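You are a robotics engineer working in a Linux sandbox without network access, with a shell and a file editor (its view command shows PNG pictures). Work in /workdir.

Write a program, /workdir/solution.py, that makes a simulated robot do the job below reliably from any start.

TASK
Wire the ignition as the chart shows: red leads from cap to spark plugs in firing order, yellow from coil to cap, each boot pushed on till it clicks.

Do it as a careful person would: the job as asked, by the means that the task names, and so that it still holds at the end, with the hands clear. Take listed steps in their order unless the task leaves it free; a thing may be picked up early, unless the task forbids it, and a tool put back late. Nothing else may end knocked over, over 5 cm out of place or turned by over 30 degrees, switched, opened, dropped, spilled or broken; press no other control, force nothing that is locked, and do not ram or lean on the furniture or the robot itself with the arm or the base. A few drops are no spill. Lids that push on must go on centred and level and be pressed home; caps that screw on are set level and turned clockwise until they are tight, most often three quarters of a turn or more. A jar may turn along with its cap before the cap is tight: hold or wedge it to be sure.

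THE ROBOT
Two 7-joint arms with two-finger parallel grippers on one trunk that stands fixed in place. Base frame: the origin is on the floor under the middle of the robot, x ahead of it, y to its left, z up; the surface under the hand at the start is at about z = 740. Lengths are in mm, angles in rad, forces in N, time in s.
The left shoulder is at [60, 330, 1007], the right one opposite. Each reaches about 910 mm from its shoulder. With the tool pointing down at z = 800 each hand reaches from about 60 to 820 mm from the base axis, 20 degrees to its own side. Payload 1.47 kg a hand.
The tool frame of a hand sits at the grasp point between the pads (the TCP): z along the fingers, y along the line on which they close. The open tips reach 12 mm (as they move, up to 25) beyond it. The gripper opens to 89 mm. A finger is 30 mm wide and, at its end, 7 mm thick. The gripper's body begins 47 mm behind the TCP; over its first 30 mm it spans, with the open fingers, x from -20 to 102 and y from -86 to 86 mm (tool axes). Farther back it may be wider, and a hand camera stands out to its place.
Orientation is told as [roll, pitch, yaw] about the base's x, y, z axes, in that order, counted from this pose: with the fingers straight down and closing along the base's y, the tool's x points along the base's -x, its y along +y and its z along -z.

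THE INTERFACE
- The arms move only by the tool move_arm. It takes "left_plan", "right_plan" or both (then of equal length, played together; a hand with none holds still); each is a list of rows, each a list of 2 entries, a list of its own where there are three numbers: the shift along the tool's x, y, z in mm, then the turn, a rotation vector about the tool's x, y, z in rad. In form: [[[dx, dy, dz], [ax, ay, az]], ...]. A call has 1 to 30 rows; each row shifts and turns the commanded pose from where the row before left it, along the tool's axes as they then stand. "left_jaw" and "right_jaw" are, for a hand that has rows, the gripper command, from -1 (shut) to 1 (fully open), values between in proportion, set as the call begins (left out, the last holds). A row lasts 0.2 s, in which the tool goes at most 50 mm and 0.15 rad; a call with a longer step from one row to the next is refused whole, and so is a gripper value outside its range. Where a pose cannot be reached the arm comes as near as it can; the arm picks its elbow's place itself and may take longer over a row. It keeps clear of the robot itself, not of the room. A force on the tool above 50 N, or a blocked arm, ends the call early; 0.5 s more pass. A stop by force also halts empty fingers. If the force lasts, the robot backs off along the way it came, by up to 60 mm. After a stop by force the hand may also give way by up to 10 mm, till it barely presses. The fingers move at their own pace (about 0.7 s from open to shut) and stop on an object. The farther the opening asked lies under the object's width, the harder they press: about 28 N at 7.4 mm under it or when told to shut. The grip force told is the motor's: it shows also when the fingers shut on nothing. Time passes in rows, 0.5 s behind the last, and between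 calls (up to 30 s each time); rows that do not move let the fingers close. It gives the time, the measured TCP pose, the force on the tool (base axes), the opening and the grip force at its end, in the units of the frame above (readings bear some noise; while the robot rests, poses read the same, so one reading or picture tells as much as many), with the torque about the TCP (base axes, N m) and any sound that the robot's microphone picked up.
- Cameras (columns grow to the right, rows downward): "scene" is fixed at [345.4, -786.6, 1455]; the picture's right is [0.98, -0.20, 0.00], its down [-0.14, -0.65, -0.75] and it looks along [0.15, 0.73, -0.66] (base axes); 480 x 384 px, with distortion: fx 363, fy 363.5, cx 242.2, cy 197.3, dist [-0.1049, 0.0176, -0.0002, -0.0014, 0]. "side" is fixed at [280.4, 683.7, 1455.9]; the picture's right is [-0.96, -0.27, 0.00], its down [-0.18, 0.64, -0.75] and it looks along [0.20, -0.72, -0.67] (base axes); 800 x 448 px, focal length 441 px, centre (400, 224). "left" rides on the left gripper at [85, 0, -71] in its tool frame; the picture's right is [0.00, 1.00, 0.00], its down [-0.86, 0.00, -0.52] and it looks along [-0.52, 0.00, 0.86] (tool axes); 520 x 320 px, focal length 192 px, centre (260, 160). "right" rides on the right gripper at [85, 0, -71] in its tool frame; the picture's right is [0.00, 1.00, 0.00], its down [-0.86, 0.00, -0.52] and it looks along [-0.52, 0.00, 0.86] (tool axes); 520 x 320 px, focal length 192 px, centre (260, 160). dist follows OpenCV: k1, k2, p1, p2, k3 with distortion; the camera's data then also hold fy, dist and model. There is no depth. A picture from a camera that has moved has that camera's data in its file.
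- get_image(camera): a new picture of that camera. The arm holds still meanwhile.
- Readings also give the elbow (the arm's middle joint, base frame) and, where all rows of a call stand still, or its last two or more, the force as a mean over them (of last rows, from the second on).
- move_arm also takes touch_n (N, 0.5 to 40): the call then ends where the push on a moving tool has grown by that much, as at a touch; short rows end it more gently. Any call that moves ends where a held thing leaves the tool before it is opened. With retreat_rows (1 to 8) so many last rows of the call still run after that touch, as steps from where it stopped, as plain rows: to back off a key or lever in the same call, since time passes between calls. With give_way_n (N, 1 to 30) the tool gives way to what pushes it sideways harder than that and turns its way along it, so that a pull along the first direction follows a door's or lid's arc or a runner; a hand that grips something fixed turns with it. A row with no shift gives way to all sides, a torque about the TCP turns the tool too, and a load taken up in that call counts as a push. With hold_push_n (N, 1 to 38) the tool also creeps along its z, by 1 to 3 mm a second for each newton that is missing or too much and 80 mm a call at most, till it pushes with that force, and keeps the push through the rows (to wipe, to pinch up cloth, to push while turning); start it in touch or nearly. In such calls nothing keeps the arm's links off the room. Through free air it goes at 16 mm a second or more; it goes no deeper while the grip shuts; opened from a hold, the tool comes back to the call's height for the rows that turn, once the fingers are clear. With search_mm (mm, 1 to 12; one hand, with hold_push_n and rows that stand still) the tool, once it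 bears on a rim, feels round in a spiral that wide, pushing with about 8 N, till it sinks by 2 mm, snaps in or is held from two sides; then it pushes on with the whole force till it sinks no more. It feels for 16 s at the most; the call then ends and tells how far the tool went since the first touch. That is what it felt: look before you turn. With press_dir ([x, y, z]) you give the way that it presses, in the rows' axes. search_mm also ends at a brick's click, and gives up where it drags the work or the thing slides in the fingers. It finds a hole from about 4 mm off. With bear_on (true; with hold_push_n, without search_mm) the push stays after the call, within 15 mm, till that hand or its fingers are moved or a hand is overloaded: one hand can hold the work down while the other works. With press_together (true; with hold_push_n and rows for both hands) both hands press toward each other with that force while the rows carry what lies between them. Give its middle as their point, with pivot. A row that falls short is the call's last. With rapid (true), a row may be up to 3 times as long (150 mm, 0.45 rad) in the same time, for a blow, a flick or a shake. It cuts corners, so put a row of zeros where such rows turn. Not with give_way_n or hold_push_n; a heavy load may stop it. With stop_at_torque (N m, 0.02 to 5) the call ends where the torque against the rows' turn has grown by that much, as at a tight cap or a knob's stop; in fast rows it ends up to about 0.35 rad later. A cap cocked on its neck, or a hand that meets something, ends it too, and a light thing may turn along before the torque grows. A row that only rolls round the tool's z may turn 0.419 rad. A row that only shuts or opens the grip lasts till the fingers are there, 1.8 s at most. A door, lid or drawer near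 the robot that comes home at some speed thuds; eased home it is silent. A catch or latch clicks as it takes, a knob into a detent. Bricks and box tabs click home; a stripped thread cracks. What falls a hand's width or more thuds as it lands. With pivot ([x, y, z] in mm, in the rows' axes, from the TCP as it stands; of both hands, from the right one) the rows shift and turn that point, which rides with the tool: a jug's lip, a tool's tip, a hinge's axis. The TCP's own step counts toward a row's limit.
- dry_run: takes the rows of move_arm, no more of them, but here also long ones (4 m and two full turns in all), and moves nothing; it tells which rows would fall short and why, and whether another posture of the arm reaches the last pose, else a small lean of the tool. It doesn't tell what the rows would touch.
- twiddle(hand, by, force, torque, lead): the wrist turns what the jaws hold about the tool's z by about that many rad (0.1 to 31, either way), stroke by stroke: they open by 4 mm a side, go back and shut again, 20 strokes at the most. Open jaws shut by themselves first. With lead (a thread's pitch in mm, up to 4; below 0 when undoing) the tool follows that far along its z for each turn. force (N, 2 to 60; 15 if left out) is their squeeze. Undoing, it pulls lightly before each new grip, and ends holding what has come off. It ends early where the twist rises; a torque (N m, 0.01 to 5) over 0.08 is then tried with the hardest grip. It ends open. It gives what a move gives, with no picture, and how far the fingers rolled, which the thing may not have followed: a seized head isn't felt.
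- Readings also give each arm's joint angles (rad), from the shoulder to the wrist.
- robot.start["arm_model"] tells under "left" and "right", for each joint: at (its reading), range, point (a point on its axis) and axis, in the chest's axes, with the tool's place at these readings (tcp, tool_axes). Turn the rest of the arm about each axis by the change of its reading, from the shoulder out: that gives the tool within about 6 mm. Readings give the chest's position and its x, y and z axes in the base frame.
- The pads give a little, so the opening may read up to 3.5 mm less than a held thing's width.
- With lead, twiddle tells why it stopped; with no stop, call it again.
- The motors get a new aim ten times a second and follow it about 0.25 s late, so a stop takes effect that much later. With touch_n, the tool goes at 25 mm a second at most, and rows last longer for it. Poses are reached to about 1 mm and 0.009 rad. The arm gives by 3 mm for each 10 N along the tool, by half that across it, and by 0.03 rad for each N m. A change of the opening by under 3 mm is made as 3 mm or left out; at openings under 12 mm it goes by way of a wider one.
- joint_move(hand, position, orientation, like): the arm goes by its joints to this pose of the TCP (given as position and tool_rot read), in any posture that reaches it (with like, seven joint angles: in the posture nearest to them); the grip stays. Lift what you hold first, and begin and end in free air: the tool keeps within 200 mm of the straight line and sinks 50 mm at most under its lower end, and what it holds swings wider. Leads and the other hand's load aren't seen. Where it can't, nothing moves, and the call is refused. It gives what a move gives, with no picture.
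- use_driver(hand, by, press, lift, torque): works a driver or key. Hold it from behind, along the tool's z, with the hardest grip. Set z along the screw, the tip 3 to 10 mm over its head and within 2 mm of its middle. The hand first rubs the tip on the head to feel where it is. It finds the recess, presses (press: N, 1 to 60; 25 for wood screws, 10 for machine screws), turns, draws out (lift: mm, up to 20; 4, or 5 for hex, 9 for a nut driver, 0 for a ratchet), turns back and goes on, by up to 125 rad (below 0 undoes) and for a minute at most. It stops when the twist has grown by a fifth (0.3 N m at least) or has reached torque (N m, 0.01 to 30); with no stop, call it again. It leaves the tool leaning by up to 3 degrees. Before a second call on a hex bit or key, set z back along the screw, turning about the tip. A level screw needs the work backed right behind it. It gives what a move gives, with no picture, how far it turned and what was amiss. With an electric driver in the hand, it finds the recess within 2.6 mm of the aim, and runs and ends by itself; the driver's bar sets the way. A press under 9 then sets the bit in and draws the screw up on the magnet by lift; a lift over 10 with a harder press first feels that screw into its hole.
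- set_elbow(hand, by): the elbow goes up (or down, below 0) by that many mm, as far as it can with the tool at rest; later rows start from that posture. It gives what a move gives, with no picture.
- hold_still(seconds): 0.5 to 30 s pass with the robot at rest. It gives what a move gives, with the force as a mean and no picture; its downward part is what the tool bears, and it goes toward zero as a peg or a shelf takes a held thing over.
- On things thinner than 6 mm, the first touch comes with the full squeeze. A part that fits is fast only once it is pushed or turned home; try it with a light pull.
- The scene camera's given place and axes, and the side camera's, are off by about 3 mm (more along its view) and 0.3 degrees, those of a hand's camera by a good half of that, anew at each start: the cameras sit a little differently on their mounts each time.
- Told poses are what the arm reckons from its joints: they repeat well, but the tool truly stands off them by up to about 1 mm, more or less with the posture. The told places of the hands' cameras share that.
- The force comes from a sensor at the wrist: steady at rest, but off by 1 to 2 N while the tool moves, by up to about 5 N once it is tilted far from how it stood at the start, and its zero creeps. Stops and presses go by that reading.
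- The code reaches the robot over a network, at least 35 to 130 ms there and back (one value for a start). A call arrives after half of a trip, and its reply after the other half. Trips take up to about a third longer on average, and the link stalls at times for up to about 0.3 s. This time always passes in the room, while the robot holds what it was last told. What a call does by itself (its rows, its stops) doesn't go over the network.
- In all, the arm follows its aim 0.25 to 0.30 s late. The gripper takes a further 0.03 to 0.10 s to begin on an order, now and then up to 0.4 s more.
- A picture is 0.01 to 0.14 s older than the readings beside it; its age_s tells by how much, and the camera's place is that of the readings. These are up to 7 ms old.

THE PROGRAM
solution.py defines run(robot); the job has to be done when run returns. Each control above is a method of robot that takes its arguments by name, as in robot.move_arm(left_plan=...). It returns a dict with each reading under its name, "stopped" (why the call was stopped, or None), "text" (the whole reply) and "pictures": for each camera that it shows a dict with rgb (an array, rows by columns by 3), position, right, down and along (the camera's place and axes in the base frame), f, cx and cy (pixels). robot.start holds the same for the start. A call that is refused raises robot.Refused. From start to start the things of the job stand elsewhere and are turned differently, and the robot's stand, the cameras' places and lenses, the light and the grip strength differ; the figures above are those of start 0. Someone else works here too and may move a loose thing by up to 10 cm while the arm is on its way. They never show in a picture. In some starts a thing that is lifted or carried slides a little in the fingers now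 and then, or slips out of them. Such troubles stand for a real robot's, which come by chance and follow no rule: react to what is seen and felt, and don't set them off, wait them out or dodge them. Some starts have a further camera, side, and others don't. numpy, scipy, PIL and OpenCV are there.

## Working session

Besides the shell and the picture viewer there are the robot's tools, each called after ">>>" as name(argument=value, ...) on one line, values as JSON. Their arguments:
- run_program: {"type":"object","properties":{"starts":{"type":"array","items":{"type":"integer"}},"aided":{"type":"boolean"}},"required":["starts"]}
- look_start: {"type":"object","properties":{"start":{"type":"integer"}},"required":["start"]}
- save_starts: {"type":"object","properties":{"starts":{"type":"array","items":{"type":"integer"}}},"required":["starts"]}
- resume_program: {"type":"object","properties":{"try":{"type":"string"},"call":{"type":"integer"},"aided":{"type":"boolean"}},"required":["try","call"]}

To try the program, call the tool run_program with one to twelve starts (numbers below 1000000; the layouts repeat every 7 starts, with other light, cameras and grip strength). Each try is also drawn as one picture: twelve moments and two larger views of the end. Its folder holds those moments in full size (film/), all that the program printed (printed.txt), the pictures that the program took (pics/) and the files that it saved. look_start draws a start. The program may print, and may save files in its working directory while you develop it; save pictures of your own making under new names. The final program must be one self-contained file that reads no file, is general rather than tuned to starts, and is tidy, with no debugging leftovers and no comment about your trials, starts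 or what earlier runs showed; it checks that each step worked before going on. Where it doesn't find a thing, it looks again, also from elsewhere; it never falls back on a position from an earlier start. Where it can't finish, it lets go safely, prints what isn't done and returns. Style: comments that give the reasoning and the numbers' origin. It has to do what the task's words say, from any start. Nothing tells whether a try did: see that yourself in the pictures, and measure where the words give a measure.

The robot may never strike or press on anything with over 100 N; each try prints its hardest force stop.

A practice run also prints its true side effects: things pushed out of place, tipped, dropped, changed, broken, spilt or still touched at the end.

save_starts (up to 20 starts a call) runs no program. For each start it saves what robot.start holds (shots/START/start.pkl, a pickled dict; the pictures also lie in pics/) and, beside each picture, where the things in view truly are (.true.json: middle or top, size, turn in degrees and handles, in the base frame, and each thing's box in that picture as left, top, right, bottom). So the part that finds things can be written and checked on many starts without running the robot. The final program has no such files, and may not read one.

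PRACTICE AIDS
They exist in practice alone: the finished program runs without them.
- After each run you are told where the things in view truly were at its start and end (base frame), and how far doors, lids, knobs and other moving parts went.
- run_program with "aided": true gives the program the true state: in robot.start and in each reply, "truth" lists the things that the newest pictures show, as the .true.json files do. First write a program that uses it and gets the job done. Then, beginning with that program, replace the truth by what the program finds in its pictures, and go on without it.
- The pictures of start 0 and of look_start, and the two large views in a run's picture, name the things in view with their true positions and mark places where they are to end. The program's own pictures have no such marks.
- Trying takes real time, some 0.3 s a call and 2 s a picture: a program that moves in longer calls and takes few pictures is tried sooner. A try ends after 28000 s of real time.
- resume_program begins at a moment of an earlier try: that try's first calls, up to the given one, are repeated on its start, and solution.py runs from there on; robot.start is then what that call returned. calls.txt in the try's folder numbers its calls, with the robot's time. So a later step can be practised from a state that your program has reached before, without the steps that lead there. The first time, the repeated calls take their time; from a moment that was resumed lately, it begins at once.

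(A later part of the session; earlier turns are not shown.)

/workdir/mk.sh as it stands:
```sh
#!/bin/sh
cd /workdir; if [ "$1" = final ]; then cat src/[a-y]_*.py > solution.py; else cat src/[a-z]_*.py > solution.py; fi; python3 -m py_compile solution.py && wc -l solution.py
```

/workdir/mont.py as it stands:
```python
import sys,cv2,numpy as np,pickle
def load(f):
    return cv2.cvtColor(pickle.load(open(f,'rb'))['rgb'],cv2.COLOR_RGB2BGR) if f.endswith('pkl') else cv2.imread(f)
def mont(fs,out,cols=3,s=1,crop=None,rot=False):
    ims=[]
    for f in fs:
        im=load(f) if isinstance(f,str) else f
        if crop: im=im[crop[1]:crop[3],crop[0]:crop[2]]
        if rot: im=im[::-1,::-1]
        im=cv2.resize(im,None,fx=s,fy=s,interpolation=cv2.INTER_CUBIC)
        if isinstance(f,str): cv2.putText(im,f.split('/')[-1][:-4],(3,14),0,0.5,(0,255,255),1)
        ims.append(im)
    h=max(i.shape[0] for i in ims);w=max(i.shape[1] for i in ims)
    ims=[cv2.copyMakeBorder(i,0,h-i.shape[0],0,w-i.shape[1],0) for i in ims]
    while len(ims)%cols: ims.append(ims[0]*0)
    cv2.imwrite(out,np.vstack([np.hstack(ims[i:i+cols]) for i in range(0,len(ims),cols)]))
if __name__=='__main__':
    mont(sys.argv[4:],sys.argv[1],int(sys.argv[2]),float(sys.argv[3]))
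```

```bash
cd /workdir && cat src/f_job.py; cat src/z_dev.py
```

```text
# ---------------------------------------------------------------------------------- the job

def parked(hand):
    """Out of the other hand's way and over nothing."""
    return make_pose((330, 420 * SIDE[hand], 1000), 0, 30)


def other_hand(hand):
    return 'right' if hand == 'left' else 'left'


class Job:
    MAX_ROUNDS = 80         # ten boots and a dozen drags, with ample room for second tries
    PATIENCE = 20           # drags in a row, after which any lead that can be gripped will do
    HIGH = TABLE_Z + 150    # a boot is carried at this height, over the loops of the finished leads

    def __init__(self, robot):
        self.hands = Hands(robot)
        self.panel = self.table = None
        self.sockets, self.leads = [], []
        self.free_end = {}              # socket -> where the boot meant for it was last seen
        self.carried = {}               # hand -> the grip by which it has lifted a boot
        self.deeds = []                 # the grips and goals tried since the last boot went on
        self.drags = Counter()          # and the drags, for each berth
        self.failures = 0               # in a row; they vary the viewpoint and the choices

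    # ------------------------------------------------------------------ looking

    def find_panel(self):
        """Spots the panel from above, then fits it in two close pictures from each hand."""
        hands = self.hands
        for x, y, lean in ((370, 170, 42), (400, 260, 48), (340, 120, 34), (420, 330, 38)):
            hands.move_both({hand: [make_pose((x, y * side, 1090), 0, lean)] for hand, side in SIDE.items()}, gap=OPEN)
            far = [hands.view(hand) for hand in SIDE]
            guess = spot_panel(far)
            if guess is None:
                continue
            self.table, views = find_table(far), []
            # Before the coil and the cap for the left hand, before the plugs for the right.
            for hand, ys in (('left', (65, -15)), ('right', (-115, -195))):
                hands.move(other_hand(hand), parked(other_hand(hand)))
                pictures = []
                for spot, lean in (((-105, ys[0], 175), 45), ((-90, ys[1], 115), 60)):
                    hands.move(hand, make_pose(guess.world(spot), guess.yaw, lean))
                    pictures.append(hands.picture(hand))
                hands.side_shift[hand] = camera_side_shift(pictures)
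                views += [View(picture, hands.side_shift[hand]) for picture in pictures]
                hands.shift(hand, 110 * UP)
            self.panel = fit_panel(guess, views)
            if self.panel is not None:
                self.panel.origin[2] = TABLE_Z          # it stands on the table; the fit's height was slack only
                self.sockets = self.panel.sockets()
                return
        raise Trouble('the trainer was not found')

    def survey(self):
        """Looks down on the whole table with both hands; after a failure, from somewhere else."""
        x, y = ((355, 170), (375, 260), (340, 130), (385, 210))[self.failures % 4]
        self.hands.move_both({hand: [make_pose((x, y * side, 1090), 0, 22)] for hand, side in SIDE.items()}, gap=OPEN)
        scene = Scene([self.hands.view(hand) for hand in SIDE], self.panel, self.sockets, self.table)
        loose = {colour: sum(s.colour == colour and not s.filled and not s.mate.filled for s in self.sockets) // 2
                 for colour in CABLE_LENGTH}
        former, found = self.leads, scene.find_leads(loose, self.leads)
        self.leads = [lead for lead in found if len(lead.boots) == 2]
        lone = sorted((lead for lead in found if len(lead.boots) == 1), key=lambda lead: lead.cost)

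        # A lead with one end seated shows as a lone boot: the one nearest to where that boot last lay.
        for socket in self.sockets:
            fitting = [lead for lead in lone if (lead.colour, lead.boots[0].kind) == (socket.colour, socket.boot)]
            if socket.mate.filled and not socket.filled and fitting:
                last = self.free_end.get(socket)
                lead = min(fitting, key=lambda lead: lead.cost + (0 if last is None else np.linalg.norm(lead.boots[0].middle - last) / 10))
                lead.anchor, self.free_end[socket] = socket.mate, lead.boots[0].middle
                self.leads.append(lead)
                lone.remove(lead)
        # Any loose lead that is still missing has one end out of sight.
        for colour, count in loose.items():
            missing = count - sum(lead.colour == colour and lead.anchor is None for lead in self.leads)
            self.leads += [lead for lead in lone if lead.colour == colour][:missing]
        self.leads = in_lane_order(self.leads, former, self.panel)
        return Planner(scene, self.leads, self.panel, self.sockets)

    def look_again(self, grip, lead, hand):
        """The grip as a close picture shows it. The lead may have been moved since the survey."""
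        scene = Scene([self.hands.view(hand)], self.panel, self.sockets, self.table)
        if grip.boot is None:
            steps = grid(np.arange(-6, 6.1, 0.5), [-10.0, -5, 0, 5, 10])
            lines = (grip.spot + steps[:, :1] * heading(grip.yaw + 90))[:, None] + heading(grip.yaw + steps[:, 1:]) * np.arange(-16, 17, 4)[:, None]
            cover = scene.sample(lines)[lead.colour].mean(1)
            if cover.max() < 0.7:
                raise Trouble('the cable is no longer where it was')
            across, turn = steps[cover > 0.95 * cover.max()].mean(0)
            return Grip(grip.spot + across * heading(grip.yaw + 90), grip.yaw + turn, grip.lean)
        old = grip.boot
        boot = scene.fit_boot(old.kind, old.middle, old.yaw, reach=8.0)
        if boot.fit < min(0.3, 0.8 * old.fit) or boot.cable[lead.colour] < 0.4 * old.cable[lead.colour]:
            raise Trouble('the boot is no longer where it was')
        along = (grip.spot - old.middle) @ heading(old.yaw)
        return Grip(boot.middle + along * heading(boot.yaw), grip.yaw + wrap(boot.yaw - old.yaw), grip.lean, boot, grip.slanted)

    def mouth_ahead(self, hand, grip):
        """How far ahead of the TCP the held boot's mouth shows, if its axis is still at the grip's height."""
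        view, pose = self.hands.view(hand), self.hands.pose(hand)
        top = TABLE_Z + 2 * BOOT_RADIUS[grip.boot.kind] - grip.pose[2]
        places = grid(np.arange(20, 80, 0.25), np.linspace(-3, 3, 5))
        line = pose[:3] + top * UP + places[:, :1] * heading(pose[3]) + places[:, 1:] * heading(pose[3] + 90)
        brightness = np.minimum(view.at(view.rgb, line)[:, 0], 0.9).reshape(-1, 5).mean(1)
        edge = np.argmax(np.convolve(brightness, [1] * 8 + [-1] * 8, 'valid')) + 7.5
        return 20 + 0.25 * edge

    # ------------------------------------------------------------------ handling

    def travel(self, routes, **options):
        if not self.hands.move_both(routes, **options):
            raise Trouble(self.hands.reply['stopped'] or 'an arm fell short of its goal')

    def take(self, hand, grip, lead):
        """Looks closely, comes down round the lead and shuts the fingers. Gives the grip as made."""
        hands = self.hands
        grip = self.look_again(grip, lead, hand)
        self.travel({hand: [grip.route[1], grip.above(24.0)]}, step=30.0, gap=grip.opening)
        hands.move(hand, grip.pose, step=5.0, touch_n=8)
        if hands.pose(hand)[2] > grip.pose[2] + 2.5:
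            hands.move(hand, grip.route[1])
            raise Trouble('a finger landed on something')
        hands.set_gap(hand, 0)
        # The rubber gives: a boot reads 13 to 19 mm, a cable about 5.
        if not (10 < hands.gap(hand) < 21.5 if grip.boot else 2 < hands.gap(hand) < 9):
            hands.set_gap(hand, OPEN)
            hands.move(hand, grip.route[1])
            raise Trouble('the fingers did not shut on the lead alone')
        grip.pose = hands.pose(hand)
        return grip

    def let_go(self, hand):
        self.hands.set_gap(hand, OPEN)
        self.hands.shift(hand, 140 * UP)

    def drag(self, hand, grip, lead, route):
        grip = self.take(hand, grip, lead)
        self.travel({hand: [moved(grip.pose, 6 * UP), *route[1:]]}, step=20.0)
        self.let_go(hand)

    def rake(self, hand, hook, route):
        """The fingers feel their way in and down; the next survey tells whether the cable came along."""
        hands = self.hands
        _, low, over, down = hook.route
        self.travel({hand: [moved(low, 25 * UP)]}, step=20.0)
        hands.move(hand, low, over, down, step=8.0, touch_n=6)
        height = max(hands.pose(hand)[2] - down[2], 0) + 0.8
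        hands.move(hand, moved(route[-1], height * UP), step=8.0, touch_n=12)
        hands.move(hand, moved(route[-1], 20 * UP), moved(route[-1], 140 * UP), step=30.0)

    def at_socket(self, grip, socket, depth):
        """The pose that has the held boot this far on the terminal."""
        return grip.carrying(socket.tip + depth * self.panel.axes[0], self.panel.yaw, socket.roll)

    def carry_route(self, pose, grip, socket):
        """From this pose up, round to the socket's line, and down before it."""
        stand = self.at_socket(grip, socket, -socket.stand_off)
        way_up = np.cos(np.radians(socket.roll)) * UP - np.sin(np.radians(socket.roll)) * self.panel.axes[1]
        over = moved(stand, way_up * max(self.HIGH - stand[2], 2.5 * socket.roll, 0) / way_up[2])
        lifted = pose + 0.15 * (over - pose)
        return [make_pose((*lifted[:2], over[2]), *lifted[3:]), over, stand]

    def waiting_route(self, grip):
        """For the yellow lead's second boot while the first goes on the coil: over the red loops, clear of
        the other hand, and turned so that the cable between the two makes an easy arc."""
        wait = grip.carrying(self.panel.world((-150, -100, 150)), self.panel.yaw - 60)
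        return [make_pose((*grip.pose[:2], self.HIGH), grip.yaw, grip.lean), wait, wait]

    def plug(self, lead, tasks):
        """Takes a boot with each hand named, then brings them to their sockets one after the other.
        tasks gives the grip and the socket for each hand."""
        hands = self.hands
        for hand, (grip, socket) in tasks.items():
            self.travel({hand: [grip.lookout]})
            self.carried[hand] = self.take(hand, grip, lead)
        self.travel({hand: [moved(grip.pose, 30 * UP)] for hand, grip in self.carried.items()}, step=12.0)
        print('   ahead', [(round((g.boot.mouth - g.pose[:3]) @ heading(g.yaw), 1), self.mouth_ahead(h, g), hands.gap(h)) for h, g in self.carried.items()])
        for hand, (_, socket) in tasks.items():
            grip = self.carried[hand]
            routes = {other: self.waiting_route(held) for other, held in self.carried.items()}
            routes[hand] = self.carry_route(hands.pose(hand), grip, socket)
            self.travel({other: route[:2] for other, route in routes.items()}, step=25.0)
            print('   later', self.mouth_ahead(hand, grip), hands.gap(hand))
            self.travel({hand: routes[hand][2:]}, step=12.0)
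            self.push_on(hand, grip, socket)
            socket.filled = True
            self.free_end[socket.mate] = max((boot.middle for boot in lead.boots), key=lambda end: np.linalg.norm(end - grip.boot.middle))
            self.withdraw(hand)

    def push_on(self, hand, grip, socket):
        """Pushes the held boot on till it clicks. A first, light push tells the bore from the rim."""
        hands, inward, depth = self.hands, self.panel.axes[0], BOOT_DEPTH[socket.boot]
        for across, up in ((0, 0), (0, 3), (0, -3), (3, 0), (-3, 0), (0, 6), (0, -6)):
            aim = moved(self.at_socket(grip, socket, 0.0), across * self.panel.axes[1] + up * UP)
            self.travel({hand: [moved(aim, -10 * inward)]}, step=20.0)
            sounds = len(hands.heard)
            hands.move(hand, moved(aim, (depth + 6) * inward), step=5.0, touch_n=8)
            sunk = (hands.pose(hand) - aim)[:3] @ inward
            print('   sunk', round(sunk, 1), (hands.pose(hand) - aim).round(1), hands.reply[hand + '_wrist_force'], hands.heard[sounds:])
            if sunk > depth / 2:
                for force in (16, 26):      # the catch takes about 14 N
                    if not any('snap' in sound for sound in hands.heard[sounds:]):
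                        hands.press(hand, 12 * inward, force)
                        print('   push', (hands.pose(hand) - aim).round(1), hands.reply[hand + '_wrist_force'], hands.heard[sounds:])
                if any('snap' in sound for sound in hands.heard[sounds:]):
                    return
            hands.move(hand, moved(aim, -10 * inward), step=8.0)
        hands.move(hand, *self.carry_route(hands.pose(hand), grip, socket)[:0:-1], step=15.0)
        raise Trouble(f'the boot did not go on the {socket.name}')

    def withdraw(self, hand):
        """Leaves a seated boot: the fingers open by a little and go straight back between its neighbours."""
        hands = self.hands
        del self.carried[hand]
        hands.set_gap(hand, 25.0)
        out = moved(hands.pose(hand), -45 * tool_axes(hands.pose(hand))[:, 2])
        hands.move(hand, out, moved(out, 70 * UP - 30 * self.panel.axes[0]), step=25.0)
        if self.carried:
            self.travel({hand: [parked(hand)]})

    def clear_hands(self):
        """Lays what is still carried back where it was taken, and brings the hands up."""
        hands = self.hands
        routes = {}
        for hand, grip in self.carried.items():
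            if hands.gap(hand) > 8:
                now = hands.pose(hand)
                rise = np.clip(np.linalg.norm(now[:2] - grip.pose[:2]), 0, self.HIGH - grip.pose[2])
                routes[hand] = [moved(now, max(grip.pose[2] + rise - now[2], 0) * UP), moved(grip.pose, rise * UP), moved(grip.pose, 20 * UP)]
        if routes and hands.move_both(routes, step=25.0):
            for hand in routes:
                hands.move(hand, moved(self.carried[hand].pose, 2 * UP), step=6.0, touch_n=6)
        self.carried.clear()
        for hand in SIDE:
            if hands.pose(hand)[2] < TABLE_Z + 160:
                self.let_go(hand)

    # ------------------------------------------------------------------ choosing

    def set_out(self, routes):
        """Readies the arms for these routes, sends the first hand on its way and parks an idle one.
        Declines what is out of reach, and what has twice been done before to no avail."""
        deed = np.hstack([[100 * SIDE[hand], *route[2], *route[-1]] for hand, route in routes.items()])
        if sum(len(old) == len(deed) and np.abs(old - deed).max() < 8 for old in self.deeds) >= 2:
            return False
        postures = {hand: self.hands.posture_for(hand, route) for hand, route in routes.items()}
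        if any(joints is None for joints in postures.values()):
            return False
        self.deeds.append(deed)
        for hand in SIDE:
            self.hands.take_posture(hand, postures[hand] if hand in routes else self.hands.posture_for(hand, [parked(hand)]))
        self.travel({hand: routes.get(hand, [parked(hand)])[:1] for hand in SIDE}, gap=OPEN)
        return True

    def try_drag(self, planner, chores, forced=False):
        """Makes the first drag that can be made for one of these boots, if there is one."""
        for lead, boot in chores:
            for grip, route in planner.drags(lead, boot, forced):
                for hand in sorted(SIDE, key=lambda hand: -SIDE[hand] * (grip.spot[1] + route[-1][1])):
                    if self.set_out({hand: grip.route + route}):
                        print('drag', 'F' * forced, hand, lead.colour, boot.kind, boot.middle[:2].round(), 'by', type(grip).__name__, grip.boot and grip.boot.kind, grip.spot[:2].round(), round(grip.yaw), grip.lean, route[-1].round())
                        self.drags[planner.berths[boot].name] += 1
                        if isinstance(grip, Hook):
                            self.rake(hand, grip, route)
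                        else:
                            self.drag(hand, grip, lead, route)
                        return True
        return False

    def try_plug(self, planner, socket, lead):
        """Takes this lead to the socket, if it can be gripped. The yellow one is too short to stay on the
        table with one end seated: it would spring out over the edge. So each hand takes one of its boots."""
        if lead.colour == 'yellow' and lead.anchor is None:
            left, right = (work_grip(lead, boot) for boot in sorted(lead.boots, key=lambda boot: -boot.middle[1]))
            options = [{'left': (left, socket), 'right': (right, socket.mate)}]
        else:
            options = [{hand: (work_grip(lead, boot), socket)} for boot in lead.boots if boot.kind == socket.boot
                       for hand in (socket.hand, other_hand(socket.hand))]
        for tasks in options:
            routes = {}
            for hand, (grip, goal) in tasks.items():
                route = grip.route + (self.waiting_route(grip) if routes else [])
                routes[hand] = route + self.carry_route(route[-1], grip, goal) + [self.at_socket(grip, goal, BOOT_DEPTH[goal.boot] + 10)]
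            if all(planner.is_free(grip, lead) for grip, _ in tasks.values()) and self.set_out(routes):
                print('plug', [(hand, goal.name, grip.boot.middle.round(), round(grip.yaw)) for hand, (grip, goal) in tasks.items()])
                self.plug(lead, tasks)
                self.drags.clear()
                self.deeds.clear()
                return True
        return False

    def round(self, socket):
        """One survey and one deed toward filling this socket."""
        planner = self.survey()
        anchor = socket.mate if socket.mate.filled else None
        # The lead nearest the panel goes first: its loop then hangs behind those that still wait.
        choices = [lead for lead in planner.leads[::-1] if lead.anchor is anchor and lead.colour == socket.colour]
        if not choices:
            raise Trouble(f'the lead for the {socket.name} is not to be seen')
        chores = planner.chores(self.drags)
        loose = [(lead, boot) for lead, boot in chores if lead.anchor is None]
        amiss = [(lead, boot) for lead, boot in loose if not planner.lies_well(lead, boot)]
        if anchor is None and amiss and sum(self.drags.values()) < self.PATIENCE:
            if self.try_drag(planner, loose) or self.try_drag(planner, amiss, forced=True):
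                return
        if any(self.try_plug(planner, socket, lead) for lead in choices if anchor or len(lead.boots) == 2):
            return
        own = [(choices[0], boot) for boot in choices[0].boots]
        if not (self.try_drag(planner, own + loose) or self.failures and self.try_drag(planner, own, forced=True)):
            raise Trouble(f'the lead for the {socket.name} cannot be gripped')

    def work(self):
        self.find_panel()
        for _ in range(self.MAX_ROUNDS):
            socket = next((socket for socket in self.sockets if not socket.filled), None)
            if socket is None:
                return
            try:
                self.round(socket)
                self.failures = 0
            except Trouble as trouble:
                print('Trying again:', trouble)
                self.failures += 1
                if self.failures > 5:
                    raise
                self.clear_hands()
        raise Trouble('too many tries')


def run(robot):
    job = Job(robot)
    try:
        job.work()
    except Trouble as trouble:
        print('Giving up:', trouble)
    job.clear_hands()
    job.hands.move_both({hand: [parked(hand)] for hand in SIDE})
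    for socket in job.sockets:
        if not socket.filled:
            print('Not done: no boot on the', socket.name)


# ---- development hooks
import builtins, pickle, time
np.set_printoptions(precision=1, suppress=True, linewidth=160)
_log = open('log.txt', 'w'); _n = [0]; _H = [None]
def print(*a):
    builtins.print('%4.0f' % (_H[0].reply['time_s'] if _H[0] else 0), *a, file=_log, flush=True)
    if str(a[0]).startswith(('Trying', 'Giving', 'Not done', 'All')): builtins.print(*a)
_call = Hands.call
def call(self, c, **k):
    _H[0] = self; ok = _call(self, c, **k)
    if 'like' in k: print('      joint_move', k['hand'], np.round(self.reply[k['hand'] + '_joint angles'], 2).tolist())
    r = self.reply
    if (r['stopped'] and 'as much as was asked' not in r['stopped']) or r.get('heard'): print('      stop', r['stopped'], r.get('heard'))
    return ok
Hands.call = call
_mb = Hands.move_both
def move_both(self, routes, *a, **k):
    ok = _mb(self, routes, *a, **k)
    for h, ps in routes.items():
        e = self.pose(h) - ps[-1]; e[3] = wrap(e[3])
        if (not self.reply['stopped'] and np.abs(e).max() > 3) or VERBOSE: print('      OFF', h, ps[-1], e, np.round(self.reply[h + '_joint angles'], 2).tolist(), self.reply[h + '_wrist_force'])
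    return ok
VERBOSE = 0
Hands.move_both = move_both
def picture(self, hand):
    r = self.robot.get_image(camera=hand)
    if r.get('truth'):
        T = [t for t in r['truth'] if 'boot' in t['name']]; p = self.pose(hand)
        if T and self.gap(hand) < 22:
            t = min(T, key=lambda t: np.linalg.norm(t['centre'] - p[:3])); d = t['centre'] - p[:3]
            print('      held', np.array([d @ heading(p[3]), d @ heading(p[3] + 90), d[2]]), 'tilt', t['tilt'])
    return r['pictures'][hand]
Hands.picture = picture
_survey = Job.survey
def survey(self):
    former = self.leads; p = _survey(self); _n[0] += 1
    print('SURVEY', _n[0], ' | '.join(l.colour[0] + '%.0f ' % l.cost + ' '.join('%s(%.0f,%.0f,%.0f)' % (b.kind[0].upper(), *b.middle[:2], b.yaw) for b in l.boots) for l in self.leads))
    return p
Job.survey = survey
_Scene = Scene.find_leads
def find_leads(self, loose, former=()):
    L = _Scene(self, loose, former)
    xs, ys = np.arange(680, 270, -1.4), np.arange(580, -660, -1.4)
    P = grid(xs, ys, [TABLE_Z + 6]).reshape(len(xs), len(ys), 3)
    w = [(v.sees(P) / np.linalg.norm(P - v.position, axis=-1) ** 30)[..., None] for v in self.views]
    im = sum(v.at(v.rgb, P) * b for v, b in zip(self.views, w)) / (sum(w) + 1e-200); im = np.clip(im[..., ::-1] * 160, 0, 255).astype('u1').copy()
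    px = lambda p: (int((580 - p[1]) / 1.4), int((680 - p[0]) / 1.4))
    for i, l in enumerate(L):
        c = [(255, 0, 0), (0, 255, 0), (255, 255, 0), (255, 0, 255), (255, 255, 255), (0, 128, 255), (0, 0, 0)][i % 7]
        for p in l.path[::2]: cv2.circle(im, px(p), 1, c, -1)
        for b in l.boots: cv2.line(im, px(b.rear), px(b.mouth), c, 1); cv2.circle(im, px(b.mouth), 3 + 2 * (b.kind == 'long'), c, 1)
    cv2.putText(im, str(_n[0] + 1), (40, 30), 0, .8, (0, 0, 0), 2); cv2.imwrite('s%02d.jpg' % (_n[0] + 1), im)
    return L
Scene.find_leads = find_leads
_fp = Job.find_panel
def find_panel(self):
    _fp(self); print('panel', self.panel.origin, round(self.panel.yaw, 2), round(self.panel.mark, 1), self.table, self.hands.side_shift)
Job.find_panel = find_panel
_pf = Hands.posture_for
def posture_for(self, hand, route):
    t = time.process_time(); q = _pf(self, hand, route)
    if q is None: print('      no reach', hand, route[min(2, len(route) - 1)].round(), route[-1].round(), '%.2f' % (time.process_time() - t))
    return q
Hands.posture_for = posture_for
```

```bash
cd /workdir && ./mk.sh && cat lg.sh && cat sv.py
```

```text
1416 solution.py
#!/bin/sh
# lg.sh RUN FROM TO
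awk -v a=${2:-0} -v b=${3:-9999} '$1>=a && $1<=b' runs/$1*/log.txt | sed 's/stopped in row [0-9]* //; s/the force on the tool changed by as much as was asked; the commanded pose now lies on the row.s line, as far along as the tool got/touch/; s/np.float64//g; s/array//g' | cut -c1-${4:-215}
import sys,glob
from mont import mont
d=glob.glob(f'runs/{sys.argv[1]}*')[0] if '_' in sys.argv[1] else sorted(glob.glob(f'runs/{sys.argv[1]}*'))[0]
fs=sorted(glob.glob(d+'/s[0-9][0-9].jpg'))
if len(sys.argv)>2: fs=[f for f in fs if int(f[-6:-4]) in eval(sys.argv[2])]
import cv2
mont([cv2.imread(f)[:,30:800] for f in fs],'v/a.png',2 if len(fs)<=8 else 3,1 if len(fs)<=8 else .8)
```

>>> run_program(starts=[0,2], aided=true)

```text
start 0: the program ran to its end; ended at 1298 s after 868 calls; force stops 2, the hardest at 50 N; side effects: none; picture: runs/016_start0/film.png
truly, at the start (base frame, mm): red plug lead middle [321.0, 55.0, 745.0]; short boot middle [326.0, 315.0, 750.0], turned 179.0 degrees; long boot middle [315.0, -214.0, 749.0], turned -1.0 degrees; red plug lead middle [376.0, -128.0, 745.0]; short boot middle [380.0, 132.0, 750.0], turned 179.0 degrees; long boot middle [372.0, -397.0, 749.0], turned -1.0 degrees; red plug lead middle [530.0, 45.0, 745.0]; short boot middle [528.0, 305.0, 750.0], turned 179.0 degrees; long boot middle [529.0, -225.0, 749.0], turned 0.0 degrees; red plug lead middle [489.0, -101.0, 745.0]; short boot middle [549.0, 151.0, 750.0], turned -29.0 degrees; long boot middle [432.0, -364.0, 749.0], turned 168.0 degrees; yellow coil lead middle [579.0, 119.0, 745.0]; short boot middle [613.0, 301.0, 750.0], turned -9.0 degrees; short boot middle [546.0, -63.0, 750.0], turned 167.0 degrees
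truly, at the end (base frame, mm): red plug lead middle [431.0, -19.0, 803.0]; short boot middle [570.0, 40.0, 859.0], turned 82.0 degrees; long boot middle [560.0, -90.0, 802.0], turned -90.0 degrees; red plug lead middle [435.0, -92.0, 787.0]; short boot middle [570.0, -10.0, 838.0], turned 73.0 degrees; long boot middle [558.0, -202.0, 802.0], turned -92.0 degrees; red plug lead middle [442.0, -123.0, 768.0]; short boot middle [568.0, 11.0, 788.0], turned 84.0 degrees; long boot middle [560.0, -258.0, 802.0], turned 88.0 degrees; red plug lead middle [436.0, -38.0, 780.0]; short boot middle [570.0, 60.0, 809.0], turned 91.0 degrees; long boot middle [560.0, -146.0, 802.0], turned 90.0 degrees; yellow coil lead middle [364.0, 272.0, 745.0]; short boot middle [404.0, 452.0, 749.0], turned -17.0 degrees; short boot middle [345.0, 88.0, 749.0], turned 179.0 degrees
Trying again: stopped in row 1 (right hand): the force on the tool passed its limit at 50 N (the readings are from after the stop); the commanded pose is now the measured one
Trying again: a finger landed on something
Trying again: an arm fell short of its goal
Trying again: an arm fell short of its goal
Trying again: an arm fell short of its goal
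Trying again: an arm fell short of its goal
Trying again: the lead for the coil cannot be gripped
Trying again: an arm fell short of its goal
Trying again: an arm fell short of its goal
Trying again: the lead for the coil cannot be gripped
Trying again: the lead for the coil cannot be gripped
Trying again: the lead for the coil cannot be gripped
Trying again: the lead for the coil cannot be gripped
Trying again: the lead for the coil cannot be gripped
Trying again: an arm fell short of its goal
Trying again: an arm fell short of its goal
Trying again: the lead for the coil cannot be gripped
Trying again: an arm fell short of its goal
Trying again: an arm fell short of its goal
Trying again: the lead for the coil cannot be gripped
Trying again: the lead for the coil cannot be gripped
Trying again: the lead for the coil cannot be gripped
Trying again: the lead for the coil cannot be gripped
Giving up: too many tries
Not done: no boot on the coil
Not done: no boot on the cap's middle tower

start 2: the program ran to its end; ended at 1363 s after 873 calls; force stops 0; side effects: none; picture: runs/016_start2/film.png
truly, at the start (base frame, mm): red plug lead middle [330.0, 72.0, 745.0]; short boot middle [339.0, 332.0, 750.0], turned 178.0 degrees; long boot middle [321.0, -197.0, 749.0], turned -2.0 degrees; red plug lead middle [364.0, -95.0, 745.0]; short boot middle [364.0, 165.0, 750.0], turned 180.0 degrees; long boot middle [364.0, -364.0, 749.0], turned 0.0 degrees; red plug lead middle [413.0, 31.0, 745.0]; short boot middle [386.0, 289.0, 750.0], turned -174.0 degrees; long boot middle [441.0, -237.0, 749.0], turned 6.0 degrees; red plug lead middle [537.0, -104.0, 747.0]; short boot middle [451.0, 139.0, 750.0], turned -141.0 degrees; long boot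 middle [557.0, -368.0, 749.0], turned -5.0 degrees; yellow coil lead middle [531.0, 82.0, 745.0]; short boot middle [575.0, 262.0, 750.0], turned 168.0 degrees; short boot middle [473.0, -93.0, 750.0], turned -21.0 degrees
truly, at the end (base frame, mm): red plug lead middle [429.0, -18.0, 804.0]; short boot middle [570.0, 39.0, 859.0], turned -76.0 degrees; long boot middle [557.0, -90.0, 802.0], turned -90.0 degrees; red plug lead middle [434.0, -93.0, 787.0]; short boot middle [569.0, -10.0, 837.0], turned -45.0 degrees; long boot middle [557.0, -202.0, 802.0], turned -90.0 degrees; red plug lead middle [436.0, -40.0, 777.0]; short boot middle [570.0, 60.0, 809.0], turned 84.0 degrees; long boot middle [560.0, -146.0, 802.0], turned -90.0 degrees; red plug lead middle [441.0, -124.0, 775.0]; short boot middle [569.0, 11.0, 788.0], turned -94.0 degrees; long boot middle [560.0, -258.0, 802.0], turned -91.0 degrees; yellow coil lead middle [369.0, 222.0, 745.0]; short boot middle [386.0, 406.0, 750.0], turned -4.0 degrees; short boot middle [352.0, 38.0, 750.0], turned 175.0 degrees
Trying again: a finger landed on something
Trying again: an arm fell short of its goal
Trying again: an arm fell short of its goal
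Trying again: an arm fell short of its goal
Trying again: an arm fell short of its goal
Trying again: an arm fell short of its goal
Trying again: an arm fell short of its goal
Trying again: the lead for the coil cannot be gripped
Trying again: the lead for the coil cannot be gripped
Trying again: the lead for the coil cannot be gripped
Trying again: an arm fell short of its goal
Trying again: the lead for the coil cannot be gripped
Trying again: the lead for the coil cannot be gripped
Trying again: the lead for the coil cannot be gripped
Trying again: an arm fell short of its goal
Trying again: an arm fell short of its goal
Trying again: the lead for the coil cannot be gripped
Trying again: an arm fell short of its goal
Trying again: the lead for the coil cannot be gripped
Trying again: the lead for the coil cannot be gripped
Trying again: the lead for the coil cannot be gripped
Giving up: too many tries
Not done: no boot on the coil
Not done: no boot on the cap's middle tower
```

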